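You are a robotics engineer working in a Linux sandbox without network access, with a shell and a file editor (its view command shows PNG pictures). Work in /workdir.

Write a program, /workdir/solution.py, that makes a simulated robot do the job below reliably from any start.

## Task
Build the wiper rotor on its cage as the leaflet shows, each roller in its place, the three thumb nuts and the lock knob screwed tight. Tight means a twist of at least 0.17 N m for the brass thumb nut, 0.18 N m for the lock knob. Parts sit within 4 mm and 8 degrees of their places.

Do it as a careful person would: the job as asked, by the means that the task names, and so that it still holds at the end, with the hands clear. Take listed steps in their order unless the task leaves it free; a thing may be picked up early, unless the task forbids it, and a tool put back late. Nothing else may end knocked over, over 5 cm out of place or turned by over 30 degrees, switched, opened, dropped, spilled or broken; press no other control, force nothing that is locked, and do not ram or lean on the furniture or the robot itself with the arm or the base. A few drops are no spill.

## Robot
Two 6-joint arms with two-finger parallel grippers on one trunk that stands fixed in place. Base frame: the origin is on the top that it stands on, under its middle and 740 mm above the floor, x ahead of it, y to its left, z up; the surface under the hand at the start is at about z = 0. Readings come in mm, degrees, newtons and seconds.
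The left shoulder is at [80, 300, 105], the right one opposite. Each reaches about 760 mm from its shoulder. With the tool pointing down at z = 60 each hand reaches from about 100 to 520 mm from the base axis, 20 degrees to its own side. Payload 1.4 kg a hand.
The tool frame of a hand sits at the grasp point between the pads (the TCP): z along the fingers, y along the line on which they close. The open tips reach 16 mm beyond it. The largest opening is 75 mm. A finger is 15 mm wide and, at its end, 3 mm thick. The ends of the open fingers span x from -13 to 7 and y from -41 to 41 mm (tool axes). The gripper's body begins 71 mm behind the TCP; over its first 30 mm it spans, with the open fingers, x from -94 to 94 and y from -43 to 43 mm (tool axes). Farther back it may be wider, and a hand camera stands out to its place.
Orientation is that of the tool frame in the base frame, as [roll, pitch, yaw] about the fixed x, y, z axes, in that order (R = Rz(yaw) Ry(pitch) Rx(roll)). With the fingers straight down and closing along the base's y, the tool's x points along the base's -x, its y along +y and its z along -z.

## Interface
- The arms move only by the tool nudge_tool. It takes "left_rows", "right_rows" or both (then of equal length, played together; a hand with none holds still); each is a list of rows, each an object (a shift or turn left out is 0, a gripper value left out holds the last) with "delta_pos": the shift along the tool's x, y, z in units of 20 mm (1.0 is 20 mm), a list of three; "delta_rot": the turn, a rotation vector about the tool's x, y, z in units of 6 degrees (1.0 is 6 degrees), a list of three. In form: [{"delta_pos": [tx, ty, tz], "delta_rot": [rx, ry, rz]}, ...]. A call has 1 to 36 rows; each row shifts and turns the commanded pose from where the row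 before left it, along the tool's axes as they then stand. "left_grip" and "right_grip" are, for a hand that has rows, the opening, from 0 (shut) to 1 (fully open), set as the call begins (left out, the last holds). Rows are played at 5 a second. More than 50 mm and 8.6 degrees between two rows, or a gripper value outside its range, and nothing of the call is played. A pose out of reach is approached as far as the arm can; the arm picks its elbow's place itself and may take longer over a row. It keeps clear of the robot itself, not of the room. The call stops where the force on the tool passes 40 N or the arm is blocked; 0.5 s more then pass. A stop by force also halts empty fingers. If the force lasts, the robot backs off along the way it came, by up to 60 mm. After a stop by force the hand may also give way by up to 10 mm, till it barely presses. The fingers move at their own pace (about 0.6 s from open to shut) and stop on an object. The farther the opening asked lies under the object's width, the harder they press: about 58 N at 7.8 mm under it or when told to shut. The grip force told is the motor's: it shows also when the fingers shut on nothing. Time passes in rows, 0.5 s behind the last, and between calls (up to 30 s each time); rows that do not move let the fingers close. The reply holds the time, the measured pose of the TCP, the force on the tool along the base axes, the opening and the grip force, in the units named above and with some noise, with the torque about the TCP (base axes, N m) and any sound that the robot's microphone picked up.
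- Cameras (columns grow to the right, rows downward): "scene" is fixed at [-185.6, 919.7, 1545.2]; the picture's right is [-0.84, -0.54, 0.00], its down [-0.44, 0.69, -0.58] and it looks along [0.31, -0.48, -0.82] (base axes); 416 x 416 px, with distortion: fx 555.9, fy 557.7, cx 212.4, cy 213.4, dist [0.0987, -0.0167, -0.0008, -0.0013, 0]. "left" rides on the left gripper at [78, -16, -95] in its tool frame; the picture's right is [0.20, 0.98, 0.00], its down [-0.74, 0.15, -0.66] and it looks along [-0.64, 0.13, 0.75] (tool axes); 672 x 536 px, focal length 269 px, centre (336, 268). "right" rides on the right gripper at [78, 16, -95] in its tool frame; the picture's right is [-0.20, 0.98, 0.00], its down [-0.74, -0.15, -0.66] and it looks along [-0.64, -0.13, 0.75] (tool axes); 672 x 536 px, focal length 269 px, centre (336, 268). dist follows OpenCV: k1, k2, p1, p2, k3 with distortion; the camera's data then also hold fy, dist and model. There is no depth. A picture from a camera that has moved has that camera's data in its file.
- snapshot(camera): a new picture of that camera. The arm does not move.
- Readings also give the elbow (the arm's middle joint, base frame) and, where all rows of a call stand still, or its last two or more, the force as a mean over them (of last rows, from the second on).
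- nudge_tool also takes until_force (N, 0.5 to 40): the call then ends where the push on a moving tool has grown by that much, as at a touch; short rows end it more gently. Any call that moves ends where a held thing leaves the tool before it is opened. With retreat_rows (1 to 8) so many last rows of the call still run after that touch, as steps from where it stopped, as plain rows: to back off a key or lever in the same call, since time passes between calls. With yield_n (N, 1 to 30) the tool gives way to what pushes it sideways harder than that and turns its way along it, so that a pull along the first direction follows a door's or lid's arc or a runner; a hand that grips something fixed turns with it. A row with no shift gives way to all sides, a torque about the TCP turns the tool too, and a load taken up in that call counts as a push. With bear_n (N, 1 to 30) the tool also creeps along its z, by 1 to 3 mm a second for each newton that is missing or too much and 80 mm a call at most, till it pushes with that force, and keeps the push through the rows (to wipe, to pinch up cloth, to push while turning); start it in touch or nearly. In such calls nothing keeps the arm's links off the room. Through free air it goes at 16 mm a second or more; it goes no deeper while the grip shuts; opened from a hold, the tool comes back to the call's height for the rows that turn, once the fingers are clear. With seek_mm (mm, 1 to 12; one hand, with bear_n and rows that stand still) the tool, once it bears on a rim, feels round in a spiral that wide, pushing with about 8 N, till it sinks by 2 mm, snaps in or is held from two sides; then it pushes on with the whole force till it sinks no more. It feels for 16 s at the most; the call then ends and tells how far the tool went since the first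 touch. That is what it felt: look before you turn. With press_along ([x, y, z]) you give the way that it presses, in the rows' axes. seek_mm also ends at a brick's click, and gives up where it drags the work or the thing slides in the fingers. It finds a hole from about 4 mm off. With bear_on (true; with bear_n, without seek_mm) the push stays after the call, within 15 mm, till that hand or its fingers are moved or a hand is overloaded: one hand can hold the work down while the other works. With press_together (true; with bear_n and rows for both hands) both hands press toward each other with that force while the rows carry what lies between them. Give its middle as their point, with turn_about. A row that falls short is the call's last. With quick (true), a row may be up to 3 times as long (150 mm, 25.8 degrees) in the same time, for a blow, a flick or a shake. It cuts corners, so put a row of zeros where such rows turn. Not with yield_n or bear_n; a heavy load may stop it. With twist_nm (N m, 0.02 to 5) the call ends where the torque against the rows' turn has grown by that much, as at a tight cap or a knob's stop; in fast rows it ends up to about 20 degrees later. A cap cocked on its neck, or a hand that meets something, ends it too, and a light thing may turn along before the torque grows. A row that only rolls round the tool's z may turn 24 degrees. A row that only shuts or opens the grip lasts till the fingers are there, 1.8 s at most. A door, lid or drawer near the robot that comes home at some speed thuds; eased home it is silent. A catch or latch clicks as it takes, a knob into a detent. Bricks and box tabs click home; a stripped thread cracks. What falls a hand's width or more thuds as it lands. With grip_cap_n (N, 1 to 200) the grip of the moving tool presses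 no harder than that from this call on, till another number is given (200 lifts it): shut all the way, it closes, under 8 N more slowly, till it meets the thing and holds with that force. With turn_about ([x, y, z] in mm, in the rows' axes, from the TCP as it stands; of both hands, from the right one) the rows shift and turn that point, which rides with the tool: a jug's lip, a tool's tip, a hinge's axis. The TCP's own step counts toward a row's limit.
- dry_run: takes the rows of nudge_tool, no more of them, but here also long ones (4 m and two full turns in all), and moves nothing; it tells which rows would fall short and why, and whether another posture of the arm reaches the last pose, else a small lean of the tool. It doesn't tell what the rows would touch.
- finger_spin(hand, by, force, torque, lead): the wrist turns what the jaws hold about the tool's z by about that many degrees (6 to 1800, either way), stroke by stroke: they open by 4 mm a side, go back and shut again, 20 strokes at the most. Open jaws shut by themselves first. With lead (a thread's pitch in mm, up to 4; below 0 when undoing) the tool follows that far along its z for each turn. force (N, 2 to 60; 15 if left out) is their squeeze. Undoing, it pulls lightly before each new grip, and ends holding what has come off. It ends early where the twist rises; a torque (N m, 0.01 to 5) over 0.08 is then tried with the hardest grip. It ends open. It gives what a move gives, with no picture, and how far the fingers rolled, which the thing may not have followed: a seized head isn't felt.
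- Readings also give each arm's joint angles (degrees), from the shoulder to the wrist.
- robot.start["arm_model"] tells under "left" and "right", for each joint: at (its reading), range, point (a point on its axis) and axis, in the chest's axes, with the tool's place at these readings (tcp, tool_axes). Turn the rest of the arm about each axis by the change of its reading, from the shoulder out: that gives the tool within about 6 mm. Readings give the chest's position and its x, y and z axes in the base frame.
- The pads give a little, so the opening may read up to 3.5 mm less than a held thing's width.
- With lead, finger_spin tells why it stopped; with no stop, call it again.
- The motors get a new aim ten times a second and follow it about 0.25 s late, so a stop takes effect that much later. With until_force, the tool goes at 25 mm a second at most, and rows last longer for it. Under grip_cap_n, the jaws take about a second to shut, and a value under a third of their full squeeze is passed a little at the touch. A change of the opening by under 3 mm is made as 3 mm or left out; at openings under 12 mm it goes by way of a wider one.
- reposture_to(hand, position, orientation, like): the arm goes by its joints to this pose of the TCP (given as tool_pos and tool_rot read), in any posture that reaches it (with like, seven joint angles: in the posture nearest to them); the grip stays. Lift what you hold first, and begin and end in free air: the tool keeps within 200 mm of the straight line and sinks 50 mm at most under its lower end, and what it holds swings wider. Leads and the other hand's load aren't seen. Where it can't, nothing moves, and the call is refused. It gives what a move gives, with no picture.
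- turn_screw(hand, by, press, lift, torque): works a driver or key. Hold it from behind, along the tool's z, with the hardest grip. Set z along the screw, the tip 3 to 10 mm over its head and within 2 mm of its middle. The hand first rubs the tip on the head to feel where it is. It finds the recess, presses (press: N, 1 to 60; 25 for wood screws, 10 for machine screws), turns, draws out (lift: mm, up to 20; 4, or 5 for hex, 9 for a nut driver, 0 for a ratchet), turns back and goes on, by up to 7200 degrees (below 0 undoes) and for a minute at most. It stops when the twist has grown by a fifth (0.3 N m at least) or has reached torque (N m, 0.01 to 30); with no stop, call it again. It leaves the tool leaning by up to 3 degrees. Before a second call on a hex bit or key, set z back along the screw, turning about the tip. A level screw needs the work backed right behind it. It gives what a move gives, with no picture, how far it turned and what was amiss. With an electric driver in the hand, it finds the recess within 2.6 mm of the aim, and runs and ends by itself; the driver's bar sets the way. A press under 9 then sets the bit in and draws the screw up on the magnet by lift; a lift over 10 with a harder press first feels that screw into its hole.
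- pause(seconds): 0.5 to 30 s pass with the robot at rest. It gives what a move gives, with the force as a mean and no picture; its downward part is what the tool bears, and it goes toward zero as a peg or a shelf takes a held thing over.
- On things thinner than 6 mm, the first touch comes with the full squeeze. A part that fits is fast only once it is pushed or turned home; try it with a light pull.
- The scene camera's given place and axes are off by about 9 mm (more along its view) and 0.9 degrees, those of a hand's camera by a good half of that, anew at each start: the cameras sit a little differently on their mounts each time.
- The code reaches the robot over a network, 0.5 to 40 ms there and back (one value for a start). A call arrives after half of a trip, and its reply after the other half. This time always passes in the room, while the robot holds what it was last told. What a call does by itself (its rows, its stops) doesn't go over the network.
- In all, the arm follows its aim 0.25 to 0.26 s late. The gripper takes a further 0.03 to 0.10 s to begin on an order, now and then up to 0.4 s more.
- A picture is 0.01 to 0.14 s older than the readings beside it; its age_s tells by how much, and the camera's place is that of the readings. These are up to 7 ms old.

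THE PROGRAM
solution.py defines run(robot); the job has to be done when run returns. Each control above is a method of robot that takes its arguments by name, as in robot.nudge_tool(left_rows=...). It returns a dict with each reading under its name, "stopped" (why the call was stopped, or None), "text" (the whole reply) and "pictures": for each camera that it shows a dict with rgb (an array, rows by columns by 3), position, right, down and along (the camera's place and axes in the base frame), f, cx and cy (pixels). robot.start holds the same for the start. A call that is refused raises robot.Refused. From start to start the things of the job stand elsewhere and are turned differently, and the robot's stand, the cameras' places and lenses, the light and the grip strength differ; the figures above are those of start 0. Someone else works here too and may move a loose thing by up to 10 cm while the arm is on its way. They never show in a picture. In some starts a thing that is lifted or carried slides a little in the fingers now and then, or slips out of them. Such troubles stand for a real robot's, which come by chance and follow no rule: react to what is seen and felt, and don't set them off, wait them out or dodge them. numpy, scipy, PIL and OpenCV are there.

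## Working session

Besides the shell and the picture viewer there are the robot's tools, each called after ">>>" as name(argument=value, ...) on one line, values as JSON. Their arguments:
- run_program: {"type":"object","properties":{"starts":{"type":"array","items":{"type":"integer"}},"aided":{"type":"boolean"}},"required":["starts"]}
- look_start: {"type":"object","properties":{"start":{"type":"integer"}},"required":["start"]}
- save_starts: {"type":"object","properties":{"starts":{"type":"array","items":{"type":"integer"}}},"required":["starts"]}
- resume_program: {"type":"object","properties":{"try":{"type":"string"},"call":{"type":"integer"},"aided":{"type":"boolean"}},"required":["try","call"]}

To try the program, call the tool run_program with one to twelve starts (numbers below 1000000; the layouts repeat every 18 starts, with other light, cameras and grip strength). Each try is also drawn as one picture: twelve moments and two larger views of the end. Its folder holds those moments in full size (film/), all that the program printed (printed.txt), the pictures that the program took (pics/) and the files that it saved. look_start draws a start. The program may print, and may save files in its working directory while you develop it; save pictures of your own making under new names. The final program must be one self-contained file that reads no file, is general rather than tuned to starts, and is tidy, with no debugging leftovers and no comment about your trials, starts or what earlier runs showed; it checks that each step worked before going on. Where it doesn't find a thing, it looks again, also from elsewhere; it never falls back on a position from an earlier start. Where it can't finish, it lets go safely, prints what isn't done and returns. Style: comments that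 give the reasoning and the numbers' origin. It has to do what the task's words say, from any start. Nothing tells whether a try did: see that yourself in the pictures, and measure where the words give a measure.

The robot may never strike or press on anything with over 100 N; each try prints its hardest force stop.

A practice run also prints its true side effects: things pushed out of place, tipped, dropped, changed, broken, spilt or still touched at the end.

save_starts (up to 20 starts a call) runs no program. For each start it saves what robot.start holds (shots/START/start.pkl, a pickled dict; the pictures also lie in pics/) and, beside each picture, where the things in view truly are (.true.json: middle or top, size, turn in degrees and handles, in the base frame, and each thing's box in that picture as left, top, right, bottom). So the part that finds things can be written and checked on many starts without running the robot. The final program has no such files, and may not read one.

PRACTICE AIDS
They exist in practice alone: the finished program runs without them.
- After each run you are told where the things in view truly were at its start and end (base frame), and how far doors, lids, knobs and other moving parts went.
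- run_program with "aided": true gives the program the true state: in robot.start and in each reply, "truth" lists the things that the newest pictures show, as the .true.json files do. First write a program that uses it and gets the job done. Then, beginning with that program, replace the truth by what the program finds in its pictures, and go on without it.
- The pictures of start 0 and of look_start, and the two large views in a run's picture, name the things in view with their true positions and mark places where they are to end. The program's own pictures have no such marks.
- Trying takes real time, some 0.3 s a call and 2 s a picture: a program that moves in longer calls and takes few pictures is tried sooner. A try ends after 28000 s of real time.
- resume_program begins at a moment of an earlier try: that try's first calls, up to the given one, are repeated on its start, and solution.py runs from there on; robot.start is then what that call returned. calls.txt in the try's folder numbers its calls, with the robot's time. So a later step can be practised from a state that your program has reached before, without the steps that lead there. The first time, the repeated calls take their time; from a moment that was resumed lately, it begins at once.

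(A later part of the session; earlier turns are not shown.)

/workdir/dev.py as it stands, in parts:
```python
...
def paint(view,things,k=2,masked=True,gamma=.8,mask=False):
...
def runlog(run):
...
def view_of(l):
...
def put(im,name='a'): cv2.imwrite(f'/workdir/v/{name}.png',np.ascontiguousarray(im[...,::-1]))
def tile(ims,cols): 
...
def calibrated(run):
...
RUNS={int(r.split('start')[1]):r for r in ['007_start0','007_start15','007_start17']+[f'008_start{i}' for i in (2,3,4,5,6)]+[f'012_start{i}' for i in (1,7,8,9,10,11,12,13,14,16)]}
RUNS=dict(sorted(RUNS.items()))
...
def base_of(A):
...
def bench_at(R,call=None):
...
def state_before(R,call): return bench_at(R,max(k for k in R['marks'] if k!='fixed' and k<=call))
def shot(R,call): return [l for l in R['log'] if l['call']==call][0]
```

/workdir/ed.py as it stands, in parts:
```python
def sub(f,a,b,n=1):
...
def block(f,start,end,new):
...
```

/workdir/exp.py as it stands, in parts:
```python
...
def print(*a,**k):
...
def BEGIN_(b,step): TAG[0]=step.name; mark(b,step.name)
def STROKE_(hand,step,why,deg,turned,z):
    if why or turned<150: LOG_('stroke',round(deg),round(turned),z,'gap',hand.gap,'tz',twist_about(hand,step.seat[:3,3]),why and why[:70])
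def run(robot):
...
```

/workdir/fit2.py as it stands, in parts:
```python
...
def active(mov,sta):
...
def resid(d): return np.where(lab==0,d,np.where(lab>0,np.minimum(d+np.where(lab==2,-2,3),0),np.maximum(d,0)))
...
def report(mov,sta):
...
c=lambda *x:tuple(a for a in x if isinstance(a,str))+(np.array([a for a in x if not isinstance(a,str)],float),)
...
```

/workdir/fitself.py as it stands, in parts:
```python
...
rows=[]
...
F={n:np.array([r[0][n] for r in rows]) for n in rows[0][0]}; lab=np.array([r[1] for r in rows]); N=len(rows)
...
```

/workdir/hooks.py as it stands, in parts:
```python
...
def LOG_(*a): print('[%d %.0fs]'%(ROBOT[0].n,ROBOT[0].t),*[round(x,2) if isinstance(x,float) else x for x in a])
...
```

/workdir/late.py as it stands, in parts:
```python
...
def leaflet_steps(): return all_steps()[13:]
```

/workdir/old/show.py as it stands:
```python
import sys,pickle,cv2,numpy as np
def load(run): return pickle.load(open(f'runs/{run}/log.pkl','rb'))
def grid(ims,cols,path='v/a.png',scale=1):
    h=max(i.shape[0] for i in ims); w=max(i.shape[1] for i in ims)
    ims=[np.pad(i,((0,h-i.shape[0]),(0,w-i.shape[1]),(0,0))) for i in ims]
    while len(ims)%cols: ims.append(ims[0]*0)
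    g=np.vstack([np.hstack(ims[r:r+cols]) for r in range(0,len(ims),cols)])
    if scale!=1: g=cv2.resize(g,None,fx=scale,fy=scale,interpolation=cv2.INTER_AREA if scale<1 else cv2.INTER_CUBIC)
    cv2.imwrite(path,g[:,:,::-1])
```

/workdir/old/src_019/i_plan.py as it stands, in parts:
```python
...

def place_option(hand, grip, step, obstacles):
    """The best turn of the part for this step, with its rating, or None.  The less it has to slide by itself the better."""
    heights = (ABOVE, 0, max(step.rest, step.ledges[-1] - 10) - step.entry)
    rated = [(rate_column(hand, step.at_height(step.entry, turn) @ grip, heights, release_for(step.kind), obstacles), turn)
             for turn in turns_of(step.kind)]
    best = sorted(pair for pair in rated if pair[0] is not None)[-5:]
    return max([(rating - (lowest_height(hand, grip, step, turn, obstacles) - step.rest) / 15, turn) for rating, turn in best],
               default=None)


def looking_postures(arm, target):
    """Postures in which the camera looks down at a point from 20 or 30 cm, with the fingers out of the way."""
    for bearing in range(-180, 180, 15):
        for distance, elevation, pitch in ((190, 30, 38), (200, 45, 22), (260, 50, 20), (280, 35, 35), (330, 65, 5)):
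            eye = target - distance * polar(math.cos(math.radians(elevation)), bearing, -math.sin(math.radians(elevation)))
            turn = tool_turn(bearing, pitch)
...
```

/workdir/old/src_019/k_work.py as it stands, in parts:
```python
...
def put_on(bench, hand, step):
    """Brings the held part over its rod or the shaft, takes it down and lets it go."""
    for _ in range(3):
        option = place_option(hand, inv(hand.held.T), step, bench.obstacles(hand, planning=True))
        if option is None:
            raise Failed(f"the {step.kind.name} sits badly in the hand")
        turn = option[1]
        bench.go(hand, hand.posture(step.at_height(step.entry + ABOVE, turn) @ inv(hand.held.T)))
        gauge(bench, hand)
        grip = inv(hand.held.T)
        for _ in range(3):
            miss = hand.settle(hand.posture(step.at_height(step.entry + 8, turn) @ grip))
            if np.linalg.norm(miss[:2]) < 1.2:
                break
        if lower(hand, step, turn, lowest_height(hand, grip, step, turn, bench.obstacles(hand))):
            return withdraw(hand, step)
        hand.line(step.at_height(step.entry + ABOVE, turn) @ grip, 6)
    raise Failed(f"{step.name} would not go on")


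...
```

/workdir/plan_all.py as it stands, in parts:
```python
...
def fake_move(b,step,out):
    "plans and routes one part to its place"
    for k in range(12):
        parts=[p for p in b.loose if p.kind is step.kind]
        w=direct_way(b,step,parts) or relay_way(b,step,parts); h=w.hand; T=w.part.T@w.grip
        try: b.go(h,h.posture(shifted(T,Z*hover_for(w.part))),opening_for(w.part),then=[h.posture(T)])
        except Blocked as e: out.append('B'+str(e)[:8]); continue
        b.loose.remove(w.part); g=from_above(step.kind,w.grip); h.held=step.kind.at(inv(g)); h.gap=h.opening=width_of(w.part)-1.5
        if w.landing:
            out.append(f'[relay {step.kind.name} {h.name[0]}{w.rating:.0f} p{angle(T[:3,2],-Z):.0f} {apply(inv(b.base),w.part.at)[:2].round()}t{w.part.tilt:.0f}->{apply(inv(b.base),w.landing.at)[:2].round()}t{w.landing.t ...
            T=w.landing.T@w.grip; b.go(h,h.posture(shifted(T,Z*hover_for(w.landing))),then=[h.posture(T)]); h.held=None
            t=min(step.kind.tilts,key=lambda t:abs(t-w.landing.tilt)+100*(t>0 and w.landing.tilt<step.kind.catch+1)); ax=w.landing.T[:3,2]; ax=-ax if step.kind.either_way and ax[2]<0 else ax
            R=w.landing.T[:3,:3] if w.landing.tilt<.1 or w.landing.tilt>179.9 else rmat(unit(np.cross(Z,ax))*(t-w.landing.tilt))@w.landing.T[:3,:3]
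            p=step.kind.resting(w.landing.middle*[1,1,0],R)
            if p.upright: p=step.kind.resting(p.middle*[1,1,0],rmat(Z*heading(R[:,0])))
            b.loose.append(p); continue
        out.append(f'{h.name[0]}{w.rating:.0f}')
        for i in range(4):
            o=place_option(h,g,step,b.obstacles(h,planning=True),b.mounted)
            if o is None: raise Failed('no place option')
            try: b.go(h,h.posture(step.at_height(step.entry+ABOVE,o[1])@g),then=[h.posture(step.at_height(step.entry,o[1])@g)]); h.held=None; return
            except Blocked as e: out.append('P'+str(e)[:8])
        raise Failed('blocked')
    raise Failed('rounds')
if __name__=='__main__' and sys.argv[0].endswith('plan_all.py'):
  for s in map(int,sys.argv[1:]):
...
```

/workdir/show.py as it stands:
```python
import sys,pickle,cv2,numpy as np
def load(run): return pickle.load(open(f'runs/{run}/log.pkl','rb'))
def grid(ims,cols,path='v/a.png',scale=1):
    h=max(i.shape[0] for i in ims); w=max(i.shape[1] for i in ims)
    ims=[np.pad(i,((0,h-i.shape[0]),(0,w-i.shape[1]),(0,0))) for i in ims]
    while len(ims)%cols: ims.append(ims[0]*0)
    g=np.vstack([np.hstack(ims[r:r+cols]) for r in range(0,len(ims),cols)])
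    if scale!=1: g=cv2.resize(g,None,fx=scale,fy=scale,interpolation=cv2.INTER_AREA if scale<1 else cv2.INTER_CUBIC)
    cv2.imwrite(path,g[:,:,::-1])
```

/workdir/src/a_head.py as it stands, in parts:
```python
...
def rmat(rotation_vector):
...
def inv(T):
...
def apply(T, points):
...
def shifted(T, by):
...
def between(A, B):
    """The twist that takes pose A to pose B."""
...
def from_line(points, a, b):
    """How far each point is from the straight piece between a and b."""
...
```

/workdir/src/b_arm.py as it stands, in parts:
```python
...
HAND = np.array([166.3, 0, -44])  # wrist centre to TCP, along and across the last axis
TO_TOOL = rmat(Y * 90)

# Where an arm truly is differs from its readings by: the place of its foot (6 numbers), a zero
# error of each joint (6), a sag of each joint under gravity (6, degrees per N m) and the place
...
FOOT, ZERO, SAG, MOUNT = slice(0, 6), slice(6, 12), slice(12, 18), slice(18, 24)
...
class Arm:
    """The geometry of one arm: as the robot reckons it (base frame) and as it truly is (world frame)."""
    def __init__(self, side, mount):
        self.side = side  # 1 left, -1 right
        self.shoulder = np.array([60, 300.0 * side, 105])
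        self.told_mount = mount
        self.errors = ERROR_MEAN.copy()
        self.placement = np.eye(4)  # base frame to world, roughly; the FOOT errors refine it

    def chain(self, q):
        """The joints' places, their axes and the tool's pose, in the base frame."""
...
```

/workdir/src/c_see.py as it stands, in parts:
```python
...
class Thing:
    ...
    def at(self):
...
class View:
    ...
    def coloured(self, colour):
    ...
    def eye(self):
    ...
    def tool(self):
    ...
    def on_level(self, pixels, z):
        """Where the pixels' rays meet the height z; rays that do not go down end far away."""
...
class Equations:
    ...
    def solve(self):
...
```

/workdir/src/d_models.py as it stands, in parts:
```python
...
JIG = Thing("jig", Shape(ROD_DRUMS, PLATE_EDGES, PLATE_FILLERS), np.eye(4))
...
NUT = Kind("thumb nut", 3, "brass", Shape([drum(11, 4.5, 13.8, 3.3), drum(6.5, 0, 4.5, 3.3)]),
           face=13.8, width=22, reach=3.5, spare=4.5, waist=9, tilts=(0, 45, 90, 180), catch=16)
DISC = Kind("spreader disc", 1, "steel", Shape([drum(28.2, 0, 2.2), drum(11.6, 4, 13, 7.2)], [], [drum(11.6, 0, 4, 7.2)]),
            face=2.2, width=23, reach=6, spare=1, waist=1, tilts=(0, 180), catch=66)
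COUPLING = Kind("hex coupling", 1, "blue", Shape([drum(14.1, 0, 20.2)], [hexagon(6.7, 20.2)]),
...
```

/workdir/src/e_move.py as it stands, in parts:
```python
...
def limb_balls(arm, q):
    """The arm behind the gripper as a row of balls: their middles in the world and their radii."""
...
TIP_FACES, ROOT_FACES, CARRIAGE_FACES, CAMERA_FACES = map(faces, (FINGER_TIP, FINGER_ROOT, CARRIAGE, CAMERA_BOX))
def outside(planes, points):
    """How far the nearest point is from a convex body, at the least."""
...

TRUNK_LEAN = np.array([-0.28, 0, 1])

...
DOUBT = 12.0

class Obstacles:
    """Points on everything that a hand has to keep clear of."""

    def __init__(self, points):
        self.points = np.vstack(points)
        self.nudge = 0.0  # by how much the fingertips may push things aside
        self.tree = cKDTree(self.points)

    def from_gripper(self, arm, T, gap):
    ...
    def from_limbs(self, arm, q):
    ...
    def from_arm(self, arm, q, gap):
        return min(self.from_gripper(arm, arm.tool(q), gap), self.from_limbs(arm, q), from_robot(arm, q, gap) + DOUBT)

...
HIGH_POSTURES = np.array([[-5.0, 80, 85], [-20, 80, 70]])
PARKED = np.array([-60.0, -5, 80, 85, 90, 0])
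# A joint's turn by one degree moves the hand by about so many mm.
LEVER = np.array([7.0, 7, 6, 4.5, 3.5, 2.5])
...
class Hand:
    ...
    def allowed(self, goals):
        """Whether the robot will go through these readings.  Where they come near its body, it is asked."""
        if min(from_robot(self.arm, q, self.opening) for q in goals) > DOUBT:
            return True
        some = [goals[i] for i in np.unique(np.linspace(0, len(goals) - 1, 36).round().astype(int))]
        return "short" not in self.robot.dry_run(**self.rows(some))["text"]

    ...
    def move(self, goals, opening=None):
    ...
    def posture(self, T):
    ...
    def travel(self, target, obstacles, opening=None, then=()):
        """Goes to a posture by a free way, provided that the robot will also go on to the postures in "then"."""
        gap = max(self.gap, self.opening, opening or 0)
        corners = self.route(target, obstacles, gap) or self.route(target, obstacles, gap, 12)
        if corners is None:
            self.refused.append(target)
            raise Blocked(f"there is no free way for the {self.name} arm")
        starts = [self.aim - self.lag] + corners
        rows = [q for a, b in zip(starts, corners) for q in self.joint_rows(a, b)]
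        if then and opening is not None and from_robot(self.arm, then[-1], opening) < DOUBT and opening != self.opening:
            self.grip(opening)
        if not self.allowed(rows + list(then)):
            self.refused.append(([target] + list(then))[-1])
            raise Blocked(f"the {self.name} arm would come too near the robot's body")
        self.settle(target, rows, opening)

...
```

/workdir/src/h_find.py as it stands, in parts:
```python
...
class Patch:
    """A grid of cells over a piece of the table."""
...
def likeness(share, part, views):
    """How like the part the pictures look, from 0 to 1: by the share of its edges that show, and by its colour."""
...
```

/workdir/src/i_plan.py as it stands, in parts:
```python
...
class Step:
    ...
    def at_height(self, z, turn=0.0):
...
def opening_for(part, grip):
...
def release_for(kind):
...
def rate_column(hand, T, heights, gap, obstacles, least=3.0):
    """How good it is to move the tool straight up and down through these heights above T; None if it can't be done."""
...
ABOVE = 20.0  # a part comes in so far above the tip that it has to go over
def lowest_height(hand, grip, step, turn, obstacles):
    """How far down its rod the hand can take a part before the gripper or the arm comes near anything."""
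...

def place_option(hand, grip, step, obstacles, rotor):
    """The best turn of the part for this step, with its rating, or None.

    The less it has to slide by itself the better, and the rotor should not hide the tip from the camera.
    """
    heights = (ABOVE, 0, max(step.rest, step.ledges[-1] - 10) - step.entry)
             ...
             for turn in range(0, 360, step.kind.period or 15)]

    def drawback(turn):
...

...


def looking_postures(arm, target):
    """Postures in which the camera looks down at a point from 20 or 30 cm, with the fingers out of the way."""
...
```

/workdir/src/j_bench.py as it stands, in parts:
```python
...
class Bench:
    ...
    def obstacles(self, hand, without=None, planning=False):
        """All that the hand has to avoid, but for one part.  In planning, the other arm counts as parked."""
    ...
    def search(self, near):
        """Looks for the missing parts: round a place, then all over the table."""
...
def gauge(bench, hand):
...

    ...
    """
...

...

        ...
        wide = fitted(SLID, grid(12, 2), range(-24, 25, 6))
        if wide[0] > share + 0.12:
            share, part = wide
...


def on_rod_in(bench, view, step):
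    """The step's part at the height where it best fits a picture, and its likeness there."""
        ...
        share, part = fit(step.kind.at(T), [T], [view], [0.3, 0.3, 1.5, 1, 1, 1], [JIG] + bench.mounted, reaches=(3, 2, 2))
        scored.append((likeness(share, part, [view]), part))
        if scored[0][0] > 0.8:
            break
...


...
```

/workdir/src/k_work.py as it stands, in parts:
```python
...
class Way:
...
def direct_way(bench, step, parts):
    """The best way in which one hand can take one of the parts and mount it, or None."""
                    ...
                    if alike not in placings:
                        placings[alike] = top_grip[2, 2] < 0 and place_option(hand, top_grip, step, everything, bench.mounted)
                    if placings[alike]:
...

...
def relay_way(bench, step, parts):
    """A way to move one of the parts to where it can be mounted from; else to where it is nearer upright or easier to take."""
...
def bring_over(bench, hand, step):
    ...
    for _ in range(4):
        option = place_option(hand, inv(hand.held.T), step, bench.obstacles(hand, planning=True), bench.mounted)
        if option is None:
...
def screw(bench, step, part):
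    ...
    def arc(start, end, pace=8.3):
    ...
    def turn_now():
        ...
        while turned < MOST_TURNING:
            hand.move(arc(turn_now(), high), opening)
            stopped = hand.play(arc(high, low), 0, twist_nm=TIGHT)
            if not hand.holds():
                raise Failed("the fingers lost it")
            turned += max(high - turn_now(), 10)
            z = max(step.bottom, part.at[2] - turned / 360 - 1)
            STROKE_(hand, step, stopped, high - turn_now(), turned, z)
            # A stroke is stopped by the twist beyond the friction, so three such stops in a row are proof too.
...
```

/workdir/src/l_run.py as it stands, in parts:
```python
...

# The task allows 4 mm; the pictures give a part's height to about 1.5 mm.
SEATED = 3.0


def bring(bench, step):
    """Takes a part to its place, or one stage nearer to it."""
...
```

```bash
cd /workdir && export OMP_NUM_THREADS=1 && cat > t1.py <<'E'
exec(open('fit2.py').read().split("if __name__")[0])
mov,sta=pickle.load(open('v/caps.pkl','rb')); d,info,m,s=active(mov,sta)
mi=np.array([m[a][0] for a in info[:,0]]); si=np.array([s[a][0] for a in info[:,1]]); mn=np.array([m[a][1] for a in info[:,0]])
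gap=np.array([r[2]['gap'] for r in rows]).round(); side=np.array([r[2]['side'] for r in rows]); e=lab==0; st=np.array([r[2]['mount'][0,3] for r in rows]).round(2)
sb=np.array([float((re.search(r'short by ([\d.]+)',r[2]['text']) or [0,0])[1]) for r in rows])
for name,key in(('gap',gap),('side',side),('short',sb),('mount',st),('mn',mn)):
    for k in np.unique(key[e]):
        print(name,k,*['%d: %.1f±%.1f'%(w.sum(),d[w].mean(),d[w].std()) for w in(e&(key==k)&(mi<3)&(si==0),e&(key==k)&(mi<3)&(si==1),e&(key==k)&(mi<3)&(si==3),e&(key==k)&(mi>=6)&(mi<9)) if w.sum()>3])
E
python3 t1.py
```

```text
gap 28.0 55: -1.6±3.2 18: 0.5±1.1 20: -0.4±1.7 60: -0.7±2.6
gap 35.0 328: -0.7±2.9 102: -0.1±1.3 120: -0.2±2.2 261: -0.4±2.5
gap 43.0 195: -0.9±3.1 78: -0.1±1.3 92: -0.1±2.3 176: -0.4±2.6
gap 60.0 162: -0.7±2.7 60: -0.1±1.5 75: 0.2±2.3 135: 0.0±2.6
side -1 344: -1.1±2.9 121: -0.2±1.2 152: -0.4±2.0 301: -0.5±2.7
side 1 396: -0.5±3.0 137: 0.1±1.4 155: 0.3±2.4 331: -0.2±2.5
short 3.0 126: -1.2±2.9 54: -0.2±1.4 55: 0.2±2.1 124: -0.4±2.5
short 4.0 250: -0.6±2.9 83: -0.0±1.4 89: -0.3±2.4 191: -0.4±2.3
short 5.0 228: -0.8±2.9 76: -0.2±1.2 107: -0.3±2.1 211: -0.5±2.8
short 6.0 133: -0.9±3.1 44: 0.3±1.4 55: 0.5±2.4 103: 0.2±2.6
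short 7.0
mount 76.77 61: -1.2±2.5 28: -0.0±1.1 25: -0.6±1.9 61: -0.3±2.3
mount 76.91 94: -1.0±3.0 28: -0.1±1.0 39: -0.3±1.9 72: -0.1±2.4
mount 77.65 106: -0.5±2.7 39: -0.3±1.2 38: 0.2±2.3 86: -0.3±2.6
mount 77.75 59: -0.1±2.9 25: 0.6±1.3 33: 0.8±2.2 53: 1.2±2.0
mount 77.88 95: -0.8±2.9 37: -0.4±1.2 37: 0.3±2.5 82: -0.3±2.0
mount 78.11 136: -0.6±3.2 36: 0.9±1.4 47: -0.0±2.6 110: -0.8±2.7
mount 78.18 120: -1.3±3.1 43: -0.4±1.4 61: -0.2±2.1 99: -0.6±2.9
mount 79.39 69: -1.1±2.7 22: -0.3±1.3 27: -0.8±1.8 69: -0.9±2.8
mn fa 333: -0.9±2.8 123: 0.1±1.1 237: -0.2±2.2
mn fb 407: -0.7±3.0 135: -0.1±1.5 70: 0.3±2.3
mn l3
mn l4
mn tool 632: -0.3±2.6
```

```bash
cd /workdir && export OMP_NUM_THREADS=1 && cat > t1.py <<'E'
exec(open('fit2.py').read().split("if __name__")[0])
from scipy.optimize import least_squares
# symmetrical, simplified model
def build(p):
    mov=[c('f',p[0],p[1],p[2],p[3],p[4],p[5],0),c('f',p[6],p[1],p[2],p[7],p[4],p[5],0),c('f',2,p[8],p[9],-90,p[8],p[9],p[10]),c('tool',-8,p[11],-80,-85,p[11],-80,p[12]),c('tool',-8,-p[11],-80,-85,-p[11],-80,p[12]),
         c('tool',-44,0,-110,-44,0,-166,34),c('tool',p[13],p[14],p[15],p[16],p[17],p[18],p[19]),c('tool',0,5,-111,76,10,-105,p[20]),c('l4',0,0,0,74,0,0,p[21]),c('l4',0,0,60,74,0,60,p[22]),c('l3',0,0,60,245,0,60,34)]
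    sta=[c('foot','box',60,-300,0,p[23],p[24],p[25],0),c('l1','cap',p[26],0,0,20,0,0,p[27]),c('l2','cap',0,0,0,0,0,264,p[28]),c('base','cyl',0,0,0,p[29],0,p[30],0),c('base','cap',p[31],0,50,p[32],0,700,p[33])]
    return mov,sta
p=np.array([11,3,17,7,27,-44,-7,-60,20,-64,12,28,17,80,26,-114,88,12,-114,15,12,36,37,34,104,58,0,40,38,48,51,20,-240,19.])
r=least_squares(lambda x: np.r_[resid(active(*build(x))[0]),(x-p)*.15],p,loss='cauchy',f_scale=4,diff_step=None,x_scale=1,max_nfev=14)
print(r.x.round(1)); report(*build(r.x)); pickle.dump(r.x,open('v/px.pkl','wb'))
mov,sta=build(r.x); d,info,m,s=active(mov,sta)
for i in np.flatnonzero((abs(resid(d))>11)&(lab<2))[:40]: print(lab[i],round(d[i]),m[info[i,0]],s[info[i,1]],rows[i][3].round(),F['tool'][i][:3,3].round())
E
time python3 t1.py
```

```text
[   7.8    4.9   16.6    8.8   25.3  -41.5   -6.8  -59.9   19.5  -64.6   11.3   31.3   16.    85.2   24.6 -112.3   90.    16.4 -115.5   14.1   11.4   31.9   37.7   34.   104.    57.4  -17.3   44.3   42.1   49.2   47.8
   20.8 -243.2   18.4]
loss 0.236 edge [-17.   -8.1  -4.8  -1.5  -0.    1.7   4.8   7.7  11.7] free [-13.9  -8.3  -3.5] coarse [ 0.  36.2 46.1]
   f [  8.   5.  17.   9.  25. -41.   0.] 627 rms 2.9
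   f [ -7.   5.  17. -60.  25. -41.   0.] 391 rms 2.5
   f [  2.  19. -65. -90.  19. -65.  11.] 417 rms 2.6
   tool [ -8.  31. -80. -85.  31. -80.  16.] 39 rms 4.1
   tool [ -8. -31. -80. -85. -31. -80.  16.] 40 rms 3.0
   tool [ -44.    0. -110.  -44.    0. -166.   34.] 11 rms 2.9
   tool [  85.   25. -112.   90.   16. -116.   14.] 530 rms 3.0
   tool [   0.    5. -111.   76.   10. -105.   11.] 109 rms 3.3
   l4 [ 0.  0.  0. 74.  0.  0. 32.] 0 
   l4 [ 0.  0. 60. 74.  0. 60. 38.] 24 rms 6.3
   l3 [  0.   0.  60. 245.   0.  60.  34.] 1 rms 8.5
   foot box [  60. -300.    0.   34.  104.   57.    0.] 827 rms 3.1
   l1 cap [-17.   0.   0.  20.   0.   0.  44.] 578 rms 2.1
   l2 cap [  0.   0.   0.   0.   0. 264.  42.] 214 rms 3.2
   base cyl [ 0.  0.  0. 49.  0. 48.  0.] 326 rms 2.4
   base cap [  21.    0.   50. -243.    0.  700.   18.] 244 rms 4.1
0 12 (3, 'tool') (4, 'base') [ 97.  11.  87.  82.  92. -97.] [ 71.  31. 151.]
-1 14 (9, 'l4') (4, 'base') [130.  -7. 103.  85.  69.  43.] [-139. -200.  184.]
-1 36 (7, 'tool') (4, 'base') [136. -12. 111.  71.  99. -93.] [-79. -71. 159.]
-1 46 (2, 'fb') (4, 'base') [139. -17. 104.  69.  96. -68.] [-102.  -81.  208.]
-1 34 (9, 'l4') (4, 'base') [135.  -5.  80.  85.  90.  -9.] [-118. -111.  249.]
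-1 36 (9, 'l4') (4, 'base') [136.  -5.  80.  85.  94. -44.] [-105.  -83.  255.]
-1 33 (0, 'fb') (4, 'base') [141. -12. 113.  76. 120. -61.] [-27. -80. 172.]
-1 35 (2, 'fb') (4, 'base') [131. -12. 112.  76. 112. -59.] [ -6. -79. 162.]
-1 45 (0, 'fb') (4, 'base') [140. -11. 111.  73. 108. -68.] [-60. -83. 158.]
-1 31 (9, 'l4') (4, 'base') [134.  -9.  99.  71.  98. -31.] [-88. -79. 189.]
-1 31 (9, 'l4') (4, 'base') [134.  -5.  80.  85.  91. -17.] [-112. -103.  249.]
-1 20 (9, 'l4') (4, 'base') [132.  -6. 102.  67.  89.  -5.] [-121. -100.  156.]
-1 24 (9, 'l4') (4, 'base') [135.  -1.  92.  73.  92.  -5.] [-136.  -93.  183.]
-1 16 (9, 'l4') (4, 'base') [134.   0.  95.  57.  97.   9.] [-170.  -43.  175.]
-1 32 (2, 'fb') (4, 'base') [131. -11. 106.  83. 108. -46.] [ -6. -98. 180.]
0 -17 (9, 'l4') (4, 'base') [124.  -4. 104.  74.  72. -68.] [-98. -86. 142.]
-1 16 (9, 'l4') (4, 'base') [131.  -5.  80.  85.  65. -49.] [-148. -119.  255.]
-1 44 (2, 'fb') (4, 'base') [138.  -5.  80.  85.  99. -28.] [-103.  -90.  255.]
0 -11 (6, 'tool') (3, 'base') [ 93.  20. 121.  -7.  49. -32.] [-57. 135.  29.]
-1 13 (9, 'l4') (4, 'base') [135.   2.  86.  55.  97.  15.] [-203.  -22.  221.]
0 -12 (0, 'fb') (0, 'base') [ 41.  16. 136.  64.  71.  24.] [  86. -184.   10.]
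-1 38 (2, 'fb') (4, 'base') [136.  -6.  96.  79.  91.  29.] [-130. -142.  184.]
-1 36 (9, 'l4') (4, 'base') [134.  -8. 106.  77. 100. -47.] [-55. -95. 157.]
-1 24 (9, 'l4') (4, 'base') [132.  -6. 103.  77.  85.  31.] [-121. -155.  157.]
-1 19 (9, 'l4') (4, 'base') [129.  -9. 103.  84.  98. -25.] [ -31. -121.  172.]
real	2m45.170s
user	2m37.048s
sys	0m8.055s
```

```bash
cd /workdir && export OMP_NUM_THREADS=1 && python3 - <<'E'
from ed import *
block('e','TRUNK_LEAN = np.array','class Obstacles:','''def balls(*rods):
    """Rows of balls (x, y, z, radius) along rods, each given by its two ends and its radius."""
    return np.vstack([np.c_[np.linspace(a, b, count), np.full(count, radius)] for a, b, radius in rods
                      for count in [int(math.dist(a, b) / max(0.6 * radius, 9)) + 2]])


# The robot keeps its hands out of some room round its own body.  These sizes, and those in from_robot, are fitted
# to where dry_run draws the line; they give it to about 8 mm.  They are for the right hand, in its tool frame.
FINGER_BALLS = balls(((8, 5, 17), (9, 25, -41), 0), ((-7, 5, 17), (-60, 25, -41), 0), ((2, 19, -65), (-90, 19, -65), 11))
HAND_BALLS = balls(*[((-8, y, -80), (-85, y, -80), 16) for y in (31, -31)], ((-44, 0, -110), (-44, 0, -166), 34),
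                   ((85, 25, -112), (90, 16, -116), 14), ((0, 5, -111), (76, 10, -105), 11))
TRUNK_LEAN = np.array([-0.28, 0, 1])


def from_robot(arm, q, gap):
    """How far the hand stays outside the room that the robot keeps free round itself.  The other arm counts as parked."""
    places, axes, T = arm.chain(q)
    finger, above = FINGER_BALLS + [0, gap / 2, 0, 0], 60 * arm.side * axes[4]
    hand = np.vstack([finger, finger * [1, -1, 1, 1], HAND_BALLS * [1, -arm.side, 1, 1]])
    wrist = balls((places[3], places[4], 32), (places[3] + above, places[4] + above, 38))
    points, radii = np.vstack([apply(T, hand[:, :3]), wrist[:, :3]]), np.r_[hand[:, 3], wrist[:, 3]]
    # How far each point is beyond the sides and the top of an arm's foot (a box) and of the trunk's (a drum).
    x, y, z = points.T
    feet = [abs(x - 60) - 34, abs(abs(y) - 300) - 104, z - 57], [np.hypot(x, y) - 49, z - 48]
    away = [np.linalg.norm(np.maximum(beyond, 0), axis=0) + np.minimum(np.max(beyond, axis=0), 0) for beyond in feet]
    away.append(from_line(points, np.array([21, 0, 50]), np.array([-243, 0, 700])) - 18)
    for shoulder, pivot, elbow in (places[:3], arm.parked[:3] * [1, -1, 1]):
        away += [from_line(points, 2 * shoulder - pivot, pivot) - 44, from_line(points, pivot, elbow) - 42]
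    return (np.array(away) - radii).min()


''')
sub('e','from_robot(arm, q, gap) + DOUBT)','from_robot(arm, q, gap) + 7)')
sub('e','''        if min(from_robot(self.arm, q, self.opening) for q in goals) > DOUBT:''','''        if min(from_robot(self.arm, q, self.opening) for q in goals) > 25:''')
sub('e','from_robot(self.arm, then[-1], opening) < DOUBT and','from_robot(self.arm, then[-1], opening) < 25 and')
sub('e','''PARKED = np.array([-60.0, -5, 80, 85, 90, 0])
''','')
sub('b','''TO_TOOL = rmat(Y * 90)
''','''TO_TOOL = rmat(Y * 90)
PARKED = np.array([-60.0, -5, 80, 85, 90, 0])  # swung outward, with the hand well above the table
''')
sub('b','''        self.placement = np.eye(4)  # base frame to world, roughly; the FOOT errors refine it
''','''        self.placement = np.eye(4)  # base frame to world, roughly; the FOOT errors refine it
        self.parked = self.chain(PARKED)[0]
''')
E
cat > t1.py <<'E'
exec(open('dev.py').read())
S=pickle.load(open('v/dryS.pkl','rb')); t=time.time()
for k0 in('edge','free'): print(k0,np.percentile([from_robot(Arm(o['side'],o['mount']),q,o['gap']) for o,k,q in S if k==k0],[0,1,5,25,50,75,95,99,100]))
A=Arm(1,S[0][0]['mount']); t=time.time(); [from_robot(A,PARKED,40) for _ in range(1000)]; print(time.time()-t,from_robot(A,PARKED,75))
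E
python3 t1.py
```

```text
edge [-16.66  -8.05  -4.52  -1.38   0.34   1.99   4.94   7.7   14.91]
free [-14.19  -8.73  -3.52   4.11  15.95  35.03  63.86  79.4   99.01]
0.5623784065246582 78.55085559270597
```

```bash
cd /workdir && grep -n "lost it" runs/022_start3*/printed.txt | cut -c1-150; sed -n 150,153p runs/022_start31/calls.txt | cut -c1-300; grep -E "stroke (left|right)" runs/022_start3*/printed.txt | cut -c10-90 | paste - - -
```

```text
runs/022_start31/printed.txt:21:!![165 452s] Trouble in screwing the thumb nut on the green rod: the fingers lost it
runs/022_start32/printed.txt:29:!![232 564s] Trouble in screwing the thumb nut on the green rod: the fingers lost it
runs/022_start32/printed.txt:139:232:Trouble in screwing the thumb nut on the green rod: the fingers lost it
runs/022_start35/printed.txt:63:!![260 715s] Trouble in screwing the thumb nut on the green rod: the fingers lost it
150 407.8 s nudge_tool
151 410.7 s nudge_tool
152 413.4 s nudge_tool
153 416.3 s nudge_tool
start30/printed.txt:[98 255s] stroke right -28 32 20.0	start30/printed.txt:[194 501s] stroke left -120 8 55.0	start30/printed.txt:[270 775s] stroke right -40 100 42.0
start31/printed.txt:[97 248s] stroke right -28 40 16.0	start31/printed.txt:[168 464s] stroke right -28 40 16.0	start31/printed.txt:[200 552s] stroke left -112 0 55.0
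start31/printed.txt:[291 873s] stroke right -52 88 55.0	start31/printed.txt:[441 1281s] stroke right -40 84 55.0	start32/printed.txt:[118 330s] stroke left -108 -68 55.0
start32/printed.txt:[234 568s] stroke left -108 -68 55.0	start32/printed.txt:[302 737s] stroke left -116 24 42.0	start32/printed.txt:[435 1192s] stroke right -28 108 42.0
start32/printed.txt:[537 1489s] stroke left -108 16 55.0	start33/printed.txt:[93 245s] stroke left -40 40 16.0	start33/printed.txt:[175 495s] stroke left -80 44 42.0
start33/printed.txt:[238 701s] stroke left -44 52 42.0	start33/printed.txt:[360 1012s] stroke left -72 48 42.0	start34/printed.txt:[97 243s] stroke right -20 32 20.0
start34/printed.txt:[206 530s] stroke left -124 12 42.0	start34/printed.txt:[270 759s] stroke right -32 112 42.0	start34/printed.txt:[468 1420s] stroke right -20 104 55.0
start35/printed.txt:[201 535s] stroke right -40 40 16.0	start35/printed.txt:[265 737s] stroke right -40 40 16.0	start35/printed.txt:[320 879s] stroke right -60 44 42.0
start35/printed.txt:[427 1192s] stroke right -44 72 42.0	start35/printed.txt:[533 1477s] stroke right -56 68 55.0	
```

```bash
cd /workdir && export OMP_NUM_THREADS=1 && cat > t1.py <<'E'
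exec(open('dev.py').read())
R=runlog('022_start30'); b=bench_at(R,314); step=leaflet_steps()[-3]
for h in b.hands: h.q=h.aim=PARKED.copy()
parts=[p for p in b.loose if p.kind is step.kind]
for i in range(8):
    t=time.time(); w=direct_way(b,step,parts) or relay_way(b,step,parts)
    if not w: print('none'); break
    h=w.hand; T=w.part.T@w.grip; q=h.posture(T)
    print(h.name,round(w.rating,1),q.round(),'robot',[round(from_robot(h.arm,h.posture(shifted(T,Z*z)),opening_for(w.part,w.grip)),1) for z in(0,35)],w.landing is not None,round(time.time()-t,1)); h.refused.append(q)
E
python3 t1.py
```

```text
right -2.9 [139. -28. 149.  59.  91. -42.] robot [np.float64(5.0), np.float64(4.6)] True 3.2
right -3.3 [146. -18. 145.  61.  97. -35.] robot [np.float64(9.3), np.float64(10.7)] True 3.2
right -5.0 [152. -22. 147.  61.  98. -44.] robot [np.float64(7.1), np.float64(6.4)] True 3.0
right -5.2 [151.  -7. 141.  63. 101. -29.] robot [np.float64(6.2), np.float64(10.8)] True 3.3
right -5.6 [157. -26. 150.  62.  99. -54.] robot [np.float64(2.9), np.float64(3.5)] True 2.5
right -5.8 [158. -11. 145.  63. 103. -37.] robot [np.float64(6.6), np.float64(5.9)] True 1.8
right -6.6 [145. -34. 151.  62.  91. -66.] robot [np.float64(-1.8), np.float64(1.9)] True 1.9
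right -6.8 [128. -38. 152.  58.  85. -38.] robot [np.float64(-2.5), np.float64(1.9)] True 1.8
```

```bash
cd /workdir && export OMP_NUM_THREADS=1 && ls -la --time-style=full-iso runs/02[23]_*/printed.txt dry.py | awk '{print $7,$9}' && grep -h "^t " runs/022_*/printed.txt && python3 - <<'E'
from ed import *
block('i','def place_option(','def looking_postures','''def place_option(hand, grip, step, obstacles):
    """The best turn of the part for this step, with its rating, or None.  The less it has to slide by itself the better."""
    heights, rated = (ABOVE, 0, max(step.rest, step.ledges[-1] - 10) - step.entry), []
    for turn in range(0, 360, step.kind.period or 15):
        T = step.at_height(step.entry, turn) @ grip
        rating = rate_column(hand, T, heights, release_for(step.kind), obstacles)
        if rating is not None:
            # The shaft hides some of a nut from the camera if the line of sight passes it within 16 mm.
            aside = from_line(np.zeros((1, 2)), (T @ hand.arm.told_mount)[:2, 3], step.seat[:2, 3])[0]
            rated.append((rating - 0.7 * max(16 - aside, 0) * (step.kind is NUT), turn))
    return max([(rating - (lowest_height(hand, grip, step, turn, obstacles) - step.rest) / 15, turn)
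                for rating, turn in sorted(rated)[-7:]], default=None)


''')
sub('k','step, everything, bench.mounted)','step, everything)')
sub('k','bench.obstacles(hand, planning=True), bench.mounted)','bench.obstacles(hand, planning=True))')
sub('plan_all.py',',b.mounted)\n            if o is',')\n            if o is')
sub('j','if wide[0] > share + 0.12:','if wide[0] > max(share + 0.2, 0.6):')
sub('d','face=2.2, width=23, reach=6, spare=1,','face=2.2, width=23, reach=4.5, spare=2.5,')
sub('j','''        scored.append((likeness(share, part, [view]), part))
''','''        # The spider's round steps look rather like a disc, so what is not expected has to show more plainly.
        expected = bench.pending is not None and part.at[2] < step.rest + SEATED
        scored.append((likeness(share, part, [view]) - 0.18 * (not expected), part))
''')
sub('l','''# The task allows 4 mm; the pictures give a part's height to about 1.5 mm.
SEATED = 3.0


''','''
''')
sub('j','''def on_rod_in(''','''# The task allows 4 mm; the pictures give a part's height to about 1.5 mm.
SEATED = 3.0


def on_rod_in(''')
sub('k','''            hand.move(arc(turn_now(), high), opening)
''','''            hand.move(arc(turn_now(), high), opening)
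            miss = between(hand.goal, hand.tool)
            # Over many strokes the command could drift off the stud; booking half of each miss keeps it there.
            hand.aim = (hand.aim + hand.q) / 2
''')
sub('k','STROKE_(hand, step, stopped, high - turn_now(), turned, z)','STROKE_(hand, step, stopped, high - turn_now(), turned, z, miss)')
sub('hooks.py','x','x',0)
sub('exp.py','''turned,z):
    if why or turned<150: LOG_(''','''turned,z,miss):
    if why or turned<150 or ROBOT[0].n%10<2: LOG_(miss[:3].round(1),''')
E
python3 build.py; grep -v '^-----' runs/022_start34/printed.txt | awk -F'[][ ]' '{n=($1=="!!")?$2:$2} n>=318 && n<=440' | cut -c1-170
```

```text
02:28:09.298570409 dry.py
01:55:44.202657761 runs/022_start30/printed.txt
02:07:42.422625506 runs/022_start31/printed.txt
02:13:12.410610687 runs/022_start32/printed.txt
01:58:53.446649262 runs/022_start33/printed.txt
02:10:55.398616840 runs/022_start34/printed.txt
02:14:05.110608320 runs/022_start35/printed.txt
02:36:56.546546730 runs/023_start0/printed.txt
02:37:01.850546492 runs/023_start1/printed.txt
02:37:08.038546214 runs/023_start2/printed.txt
02:37:27.018545362 runs/023_start3/printed.txt
t 962 wall 1798 cpu 259
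t 1474 wall 2489 cpu 182
t 1698 wall 2845 cpu 248
t 1210 wall 1962 cpu 106
t 1615 wall 2709 cpu 268
t 1670 wall 2897 cpu 186
2252 lines
UNDEFINED LOG_ in gauge
UNDEFINED LOG_ in seen_on_rod
UNDEFINED LOG_ in pick
UNDEFINED LOG_ in set_down
UNDEFINED LOG_ in lower
UNDEFINED LOG_ in screw
UNDEFINED STROKE_ in screw
UNDEFINED LOG_ in withstands
UNDEFINED LOG_ in bring
UNDEFINED BEGIN_ in run
[318 946s] pick fit spreader disc 0.94 0.91 [ 0.05 -1.28  0.52 -0.    0.   -0.  ]
[321 952s] shut 22.7 [0.   0.05 0.53] [-0.07  0.28  0.57] None
!![323 956s] Trouble with the spreader disc on the shaft: the right arm was stopped: stopped in row 6 (right hand): the held thing left the tool; the commanded pose is no
[325 962s] seen 0.61 12.5
[327 966s] seen 0.35 42.58
[330 978s] seen 0.16 2.54
!![330 978s] the spreader disc on the shaft has hung up 13 mm too high
[330 978s] way left -0.06 40.47 0.54 [319.81 -69.62 197.5 ] (array([250.,  80.,   0.]), 0.00011459347208369784)
[332 1011s] pick fit spreader disc 0.37 0.29 [ 1.52  7.73 -0.37 -0.   -0.   -0.26]
!![332 1011s] Trouble with the spreader disc on the shaft: it is no longer where it was
[334 1014s] seen 0.15 -0.26
[336 1018s] seen 0.35 44.95
[339 1031s] seen 0.3 32.53
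[367 1117s] way right 0.23 30.0 0.0 [ 163.17 -443.1    -0.25] None
[370 1130s] pick fit spreader disc 0.96 0.9 [1.66 1.42 1.34 0.   0.   0.  ]
[373 1136s] shut 23.0 [-1.24  0.33  0.55] [0.11 0.51 0.63] None
!![375 1137s] SOUND thud
!![375 1144s] Trouble with the spreader disc on the shaft: the right arm was stopped: stopped in row 15 (right hand): the held thing left the tool; the commanded pose is 
[377 1148s] seen 0.53 32.49
[379 1152s] seen 0.58 39.72
[382 1164s] seen 0.2 -0.42
!![382 1164s] the spreader disc on the shaft has hung up 40 mm too high
[382 1164s] way left -2.51 40.25 0.69 [319.76 -69.81 224.72] (array([250.,  80.,   0.]), 0.00011459347208369784)
[384 1196s] pick fit spreader disc 0.21 0.07 [ 6.61 -7.96 -0.06  0.    0.   -1.17]
!![384 1196s] Trouble with the spreader disc on the shaft: it is no longer where it was
[386 1200s] seen 0.27 40.12
[388 1204s] seen 0.23 0.01
[391 1217s] seen 0.29 29.89
[419 1301s] way right 2.38 30.0 0.0 [ 312.12 -364.68    0.42] None
[422 1314s] pick fit spreader disc 0.97 0.89 [0.54 0.36 0.68 0.   0.   0.  ]
[425 1320s] shut 21.4 [0.19 0.39 0.92] [ 0.38 -0.15  0.2 ] None
[428 1332s] gauge 0.97 0.97 [-0.79 -1.1  -2.6   1.62 -1.65  0.01] [-0.09 -0.33  0.36  0.04  0.05 -0.03]
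[430 1335s] lower -12.0 [  0.1    0.52 -11.74  -0.09   0.06   0.09] [ 1.8  0.9 -1.6]
[431 1336s] lower -12.0 [ -0.25   0.99 -11.74  -0.17   0.13   0.09] [1.5 0.4 0. ]
[432 1338s] lower -12.0 [  0.37   0.38 -10.66  -0.13  -0.13   0.  ] [1.3 0.2 0.3]
[433 1339s] lowest 1.91 0.0 [0.4 0.2 0.4]
[437 1345s] seen 0.83 1.72
[437 1345s] MARK the hex coupling on the shaft
[437 1345s] way right 1.0 30.0 0.0 [210.62 -72.64   0.55] None
[439 1362s] pick fit hex coupling 0.94 1.0 [ 1.82  0.85  0.47 -0.   -0.    1.02]
```

```bash
cd /workdir && grep -v '^-----' runs/022_start32/printed.txt | awk -F'[][ ]' '{n=$2} n>=340 && n<=436' | cut -c1-190
```

```text
[341 905s] stroke 9 2170 162.8 gap 20.3 tz -0.02 stopped in row 5 (left hand): the torque grew by the amount asked; the
[343 911s] test 0.17 -4.72 20.3
[345 916s] stroke 10 2180 162.8 gap 20.3 tz 0.04 stopped in row 5 (left hand): the torque grew by the amount asked; the
[347 922s] test 0.31 -4.72 20.3
[351 927s] seen 0.98 -6.73
[351 927s] MARK the thumb nut on the yellow rod
[351 927s] way left -15.55 45.0 90.0 [272.46 108.44  11.53] (array([189.14,  -0.52,   0.72]), 6.399935360800689)
[353 935s] pick fit thumb nut 0.92 0.97 [ 1.99  1.01  0.59  0.   -0.    3.64]
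[356 941s] shut 0.0 [ 7.02 -4.8   6.57] [0.81 0.37 1.83] None
!![358 943s] Trouble with the thumb nut on the yellow rod: the fingers missed it
!![399 1070s] Trouble with the thumb nut on the yellow rod: not to be found: thumb nut
!![399 1070s] Trouble with the thumb nut on the yellow rod: none is known to be on the table
[403 1090s] way right -4.84 45.0 90.0 [263.01 103.33  11.48] (array([ 290.7 , -539.28,    0.72]), 6.399930898101682)
[406 1126s] pick fit thumb nut 0.96 0.93 [-1.13  2.06  0.2  -0.    0.    2.78]
[409 1131s] shut 20.3 [-0.79 -0.04 -1.69] [-0.39 -0.61  0.14] None
[413 1148s] set down (np.float64(3.651484285416429), np.float64(19.24877236671448)) [-2.   0.6  6. ]
[419 1161s] way right 3.45 30.0 0.0 [ 294.09 -537.53    1.82] None
[421 1166s] pick fit thumb nut 0.96 1.0 [ 0.07 -0.08 -0.26  0.    0.    0.  ]
[424 1172s] shut 20.3 [ 1.22 -0.9   1.56] [-0.39  0.3   0.12] None
[428 1183s] gauge 0.92 0.92 [-0.05 -0.11  0.97  0.6  -1.44  0.01] [ 0.33  0.59 -0.86 -0.09 -0.01 -0.03]
[430 1187s] lower -10.5 [ 0.25 -0.15 -6.05  0.28 -0.65 -0.17] [ 0.  -0.4 -0.4]
[431 1187s] gauge 0.99 0.99 [-0.14 -0.33  0.84  0.3  -0.03  0.  ] [-0.    0.78 -1.21  0.02 -0.15 -0.02]
[431 1187s] on the stud [ 0.31  0.28 -0.63  0.6  -0.82 -0.19]
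[435 1192s] seen 0.91 -0.43
[435 1192s] stroke right -28 108 42.0
```

```bash
cd /workdir && export OMP_NUM_THREADS=1 && cat > t1.py <<'E'
exec(open('dev.py').read())
R=runlog('022_start32'); b=state_before(R,353); l=shot(R,353); v=view_of(l); h=b.hands[0]; A=h.arm
print(l['q'],l['gap'],apply(inv(b.base),[0,0,0]))
nut=[p for p in b.loose if p.kind is NUT][0]; ob=b.obstacles(h,nut,planning=True)
T0=A.tool(l['q'])
for dz in(0,10,20,28,35):
    q=A.solve(shifted(T0,-Z*dz),0); T=A.tool(q)
    near=ob.points[ob.tree.query_ball_point(apply(T,[0,0,-60]),170)]; local=apply(inv(T),near); folded=np.c_[local[:,0],abs(local[:,1])-l['gap']/2,local[:,2]]
    m,r=limb_balls(A,q); dd=ob.tree.query(m)[0]-r
    print(dz,q.round(),T[:3,3].round(),np.round([outside(TIP_FACES,folded),outside(ROOT_FACES,folded),outside(CARRIAGE_FACES,local),outside(CAMERA_FACES,apply(inv(T@A.told_mount),near)),ob.from_limbs(A,q),from_robot(A,q,l['gap'])],1),dd[8:].argmin()+8,len(dd))
put(paint(v,[JIG,nut],k=1.6))
E
python3 t1.py
```

```text
[ 64.    -2.23 126.59  46.23 135.74  80.11] 35.3 [371.96 -16.94   0.  ]
0 [ 64.  -2. 127.  46. 136.  80.] [-112.  123.   56.] [16.4 35.2 51.8 95.9 58.6 72.3] 55 56
10 [ 64.  -1. 128.  44. 136.  80.] [-112.  123.   46.] [ 9.3 28.1 44.7 95.1 48.6 69.5] 55 56
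20 [ 64.  -0. 130.  41. 136.  80.] [-112.  123.   36.] [ 2.2 21.  37.6 94.4 38.6 67.8] 55 56
28 [ 64.   1. 131.  39. 136.  80.] [-112.  123.   28.] [-1.3 15.3 31.9 93.7 30.6 67.3] 55 56
35 [ 64.   1. 132.  38. 136.  80.] [-112.  123.   21.] [-2.4 10.4 27.2 93.2 23.6 67.2] 55 56
```

View /workdir/v/a.png

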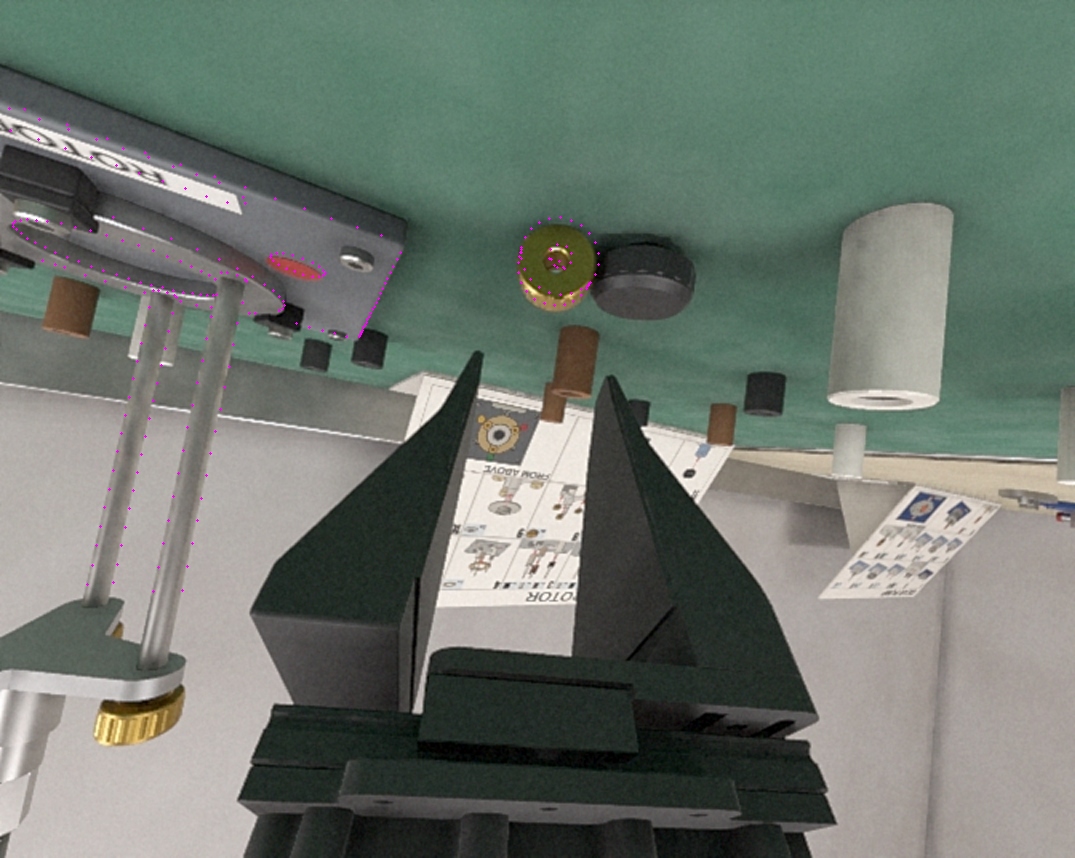

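```bash
cd /workdir && export OMP_NUM_THREADS=1 && cat > t1.py <<'E'
exec(open('dev.py').read())
ims=[]
for s,run in RUNS.items():
    A,V=calibrated(run); B=base_of(A); best=None
    for v in V['left']+V['right']:
        P=Patch(apply(B,[560,-600,0]),apply(B,[800,600,0]))
        w=v.coloured('white')*v.open; n,lab,st,c=cv2.connectedComponentsWithStats(cv2.morphologyEx(w,cv2.MORPH_CLOSE,np.ones((9,9))))
        for i in range(1,n):
            x,y,ww,hh,a=st[i]
            if x>4 and y>4 and x+ww<668 and y+hh<532 and a>.5*ww*hh and apply(inv(B),v.on_level(c[i],60))[0]>520 and apply(inv(B),v.on_level(c[i],60))[0]<900 and (best is None or a>best[0]): best=(a,v,x,y,ww,hh)
    if best is None: print(s,'none'); continue
    a,v,x,y,ww,hh=best; im=v.rgb[y:y+hh,x:x+ww].astype(np.uint8); k=330/max(ww,hh); im=cv2.resize(im,None,fx=k,fy=k,interpolation=cv2.INTER_CUBIC); o=np.zeros((332,332,3),np.uint8); o[:im.shape[0],:im.shape[1]]=im
    cv2.putText(o,str(s),(5,325),0,.7,(255,0,0),2); ims.append(o)
put(tile(ims,6))
E
python3 t1.py; ls shots/3 shots/3/pics; python3 -c "
import json,glob
d=json.load(open(glob.glob('/workdir/shots/3/pics/*scene*.true.json')[0])); print(type(d), d if not isinstance(d,list) else d[0]); print([t['name'] for t in d] if isinstance(d,list) else '')" | cut -c1-900
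```

```text
shots/3:
pics
start.pkl

shots/3/pics:
000_left.json
000_left.png
000_left.true.json
000_right.json
000_right.png
000_right.true.json
000_scene.json
000_scene.png
000_scene.true.json
<class 'dict'> {'time_s': 0.0, 'things': [{'name': 'long roller', 'centre': [118.0, 10.0, 21.0], 'size': [20.0, 20.0, 42.0], 'yaw': 92.0, 'tilt': 0, 'foot_top_z': [0.0, 42.0], 'box': [220, 308, 228, 318]}, {'name': 'short roller', 'centre': [359.0, 286.0, 11.0], 'size': [20.0, 20.0, 22.0], 'yaw': -85.0, 'tilt': 0, 'foot_top_z': [0.0, 22.0], 'box': [134, 204, 143, 213]}, {'name': 'medium roller', 'centre': [419.0, 186.0, 16.0], 'size': [20.0, 20.0, 32.0], 'yaw': 69.0, 'tilt': 0, 'foot_top_z': [0.0, 32.0], 'box': [175, 188, 183, 200]}, {'name': 'short roller', 'centre': [554.0, 83.0, 11.0], 'size': [20.0, 20.0, 22.0], 'yaw': 92.0, 'tilt': 0, 'foot_top_z': [0.0, 22.0], 'box': [220, 154, 227, 163]}, {'name': 'long roller', 'centre': [135.0, 96.0, 21.0], 'size': [20.0, 20.0, 42.0], 'yaw': -59.0, 'tilt': 0, 'foot_top_z': [0.0, 42.0], 'box': [187, 295, 196, 306]}, {'name': 'guide ring', 'centre
```

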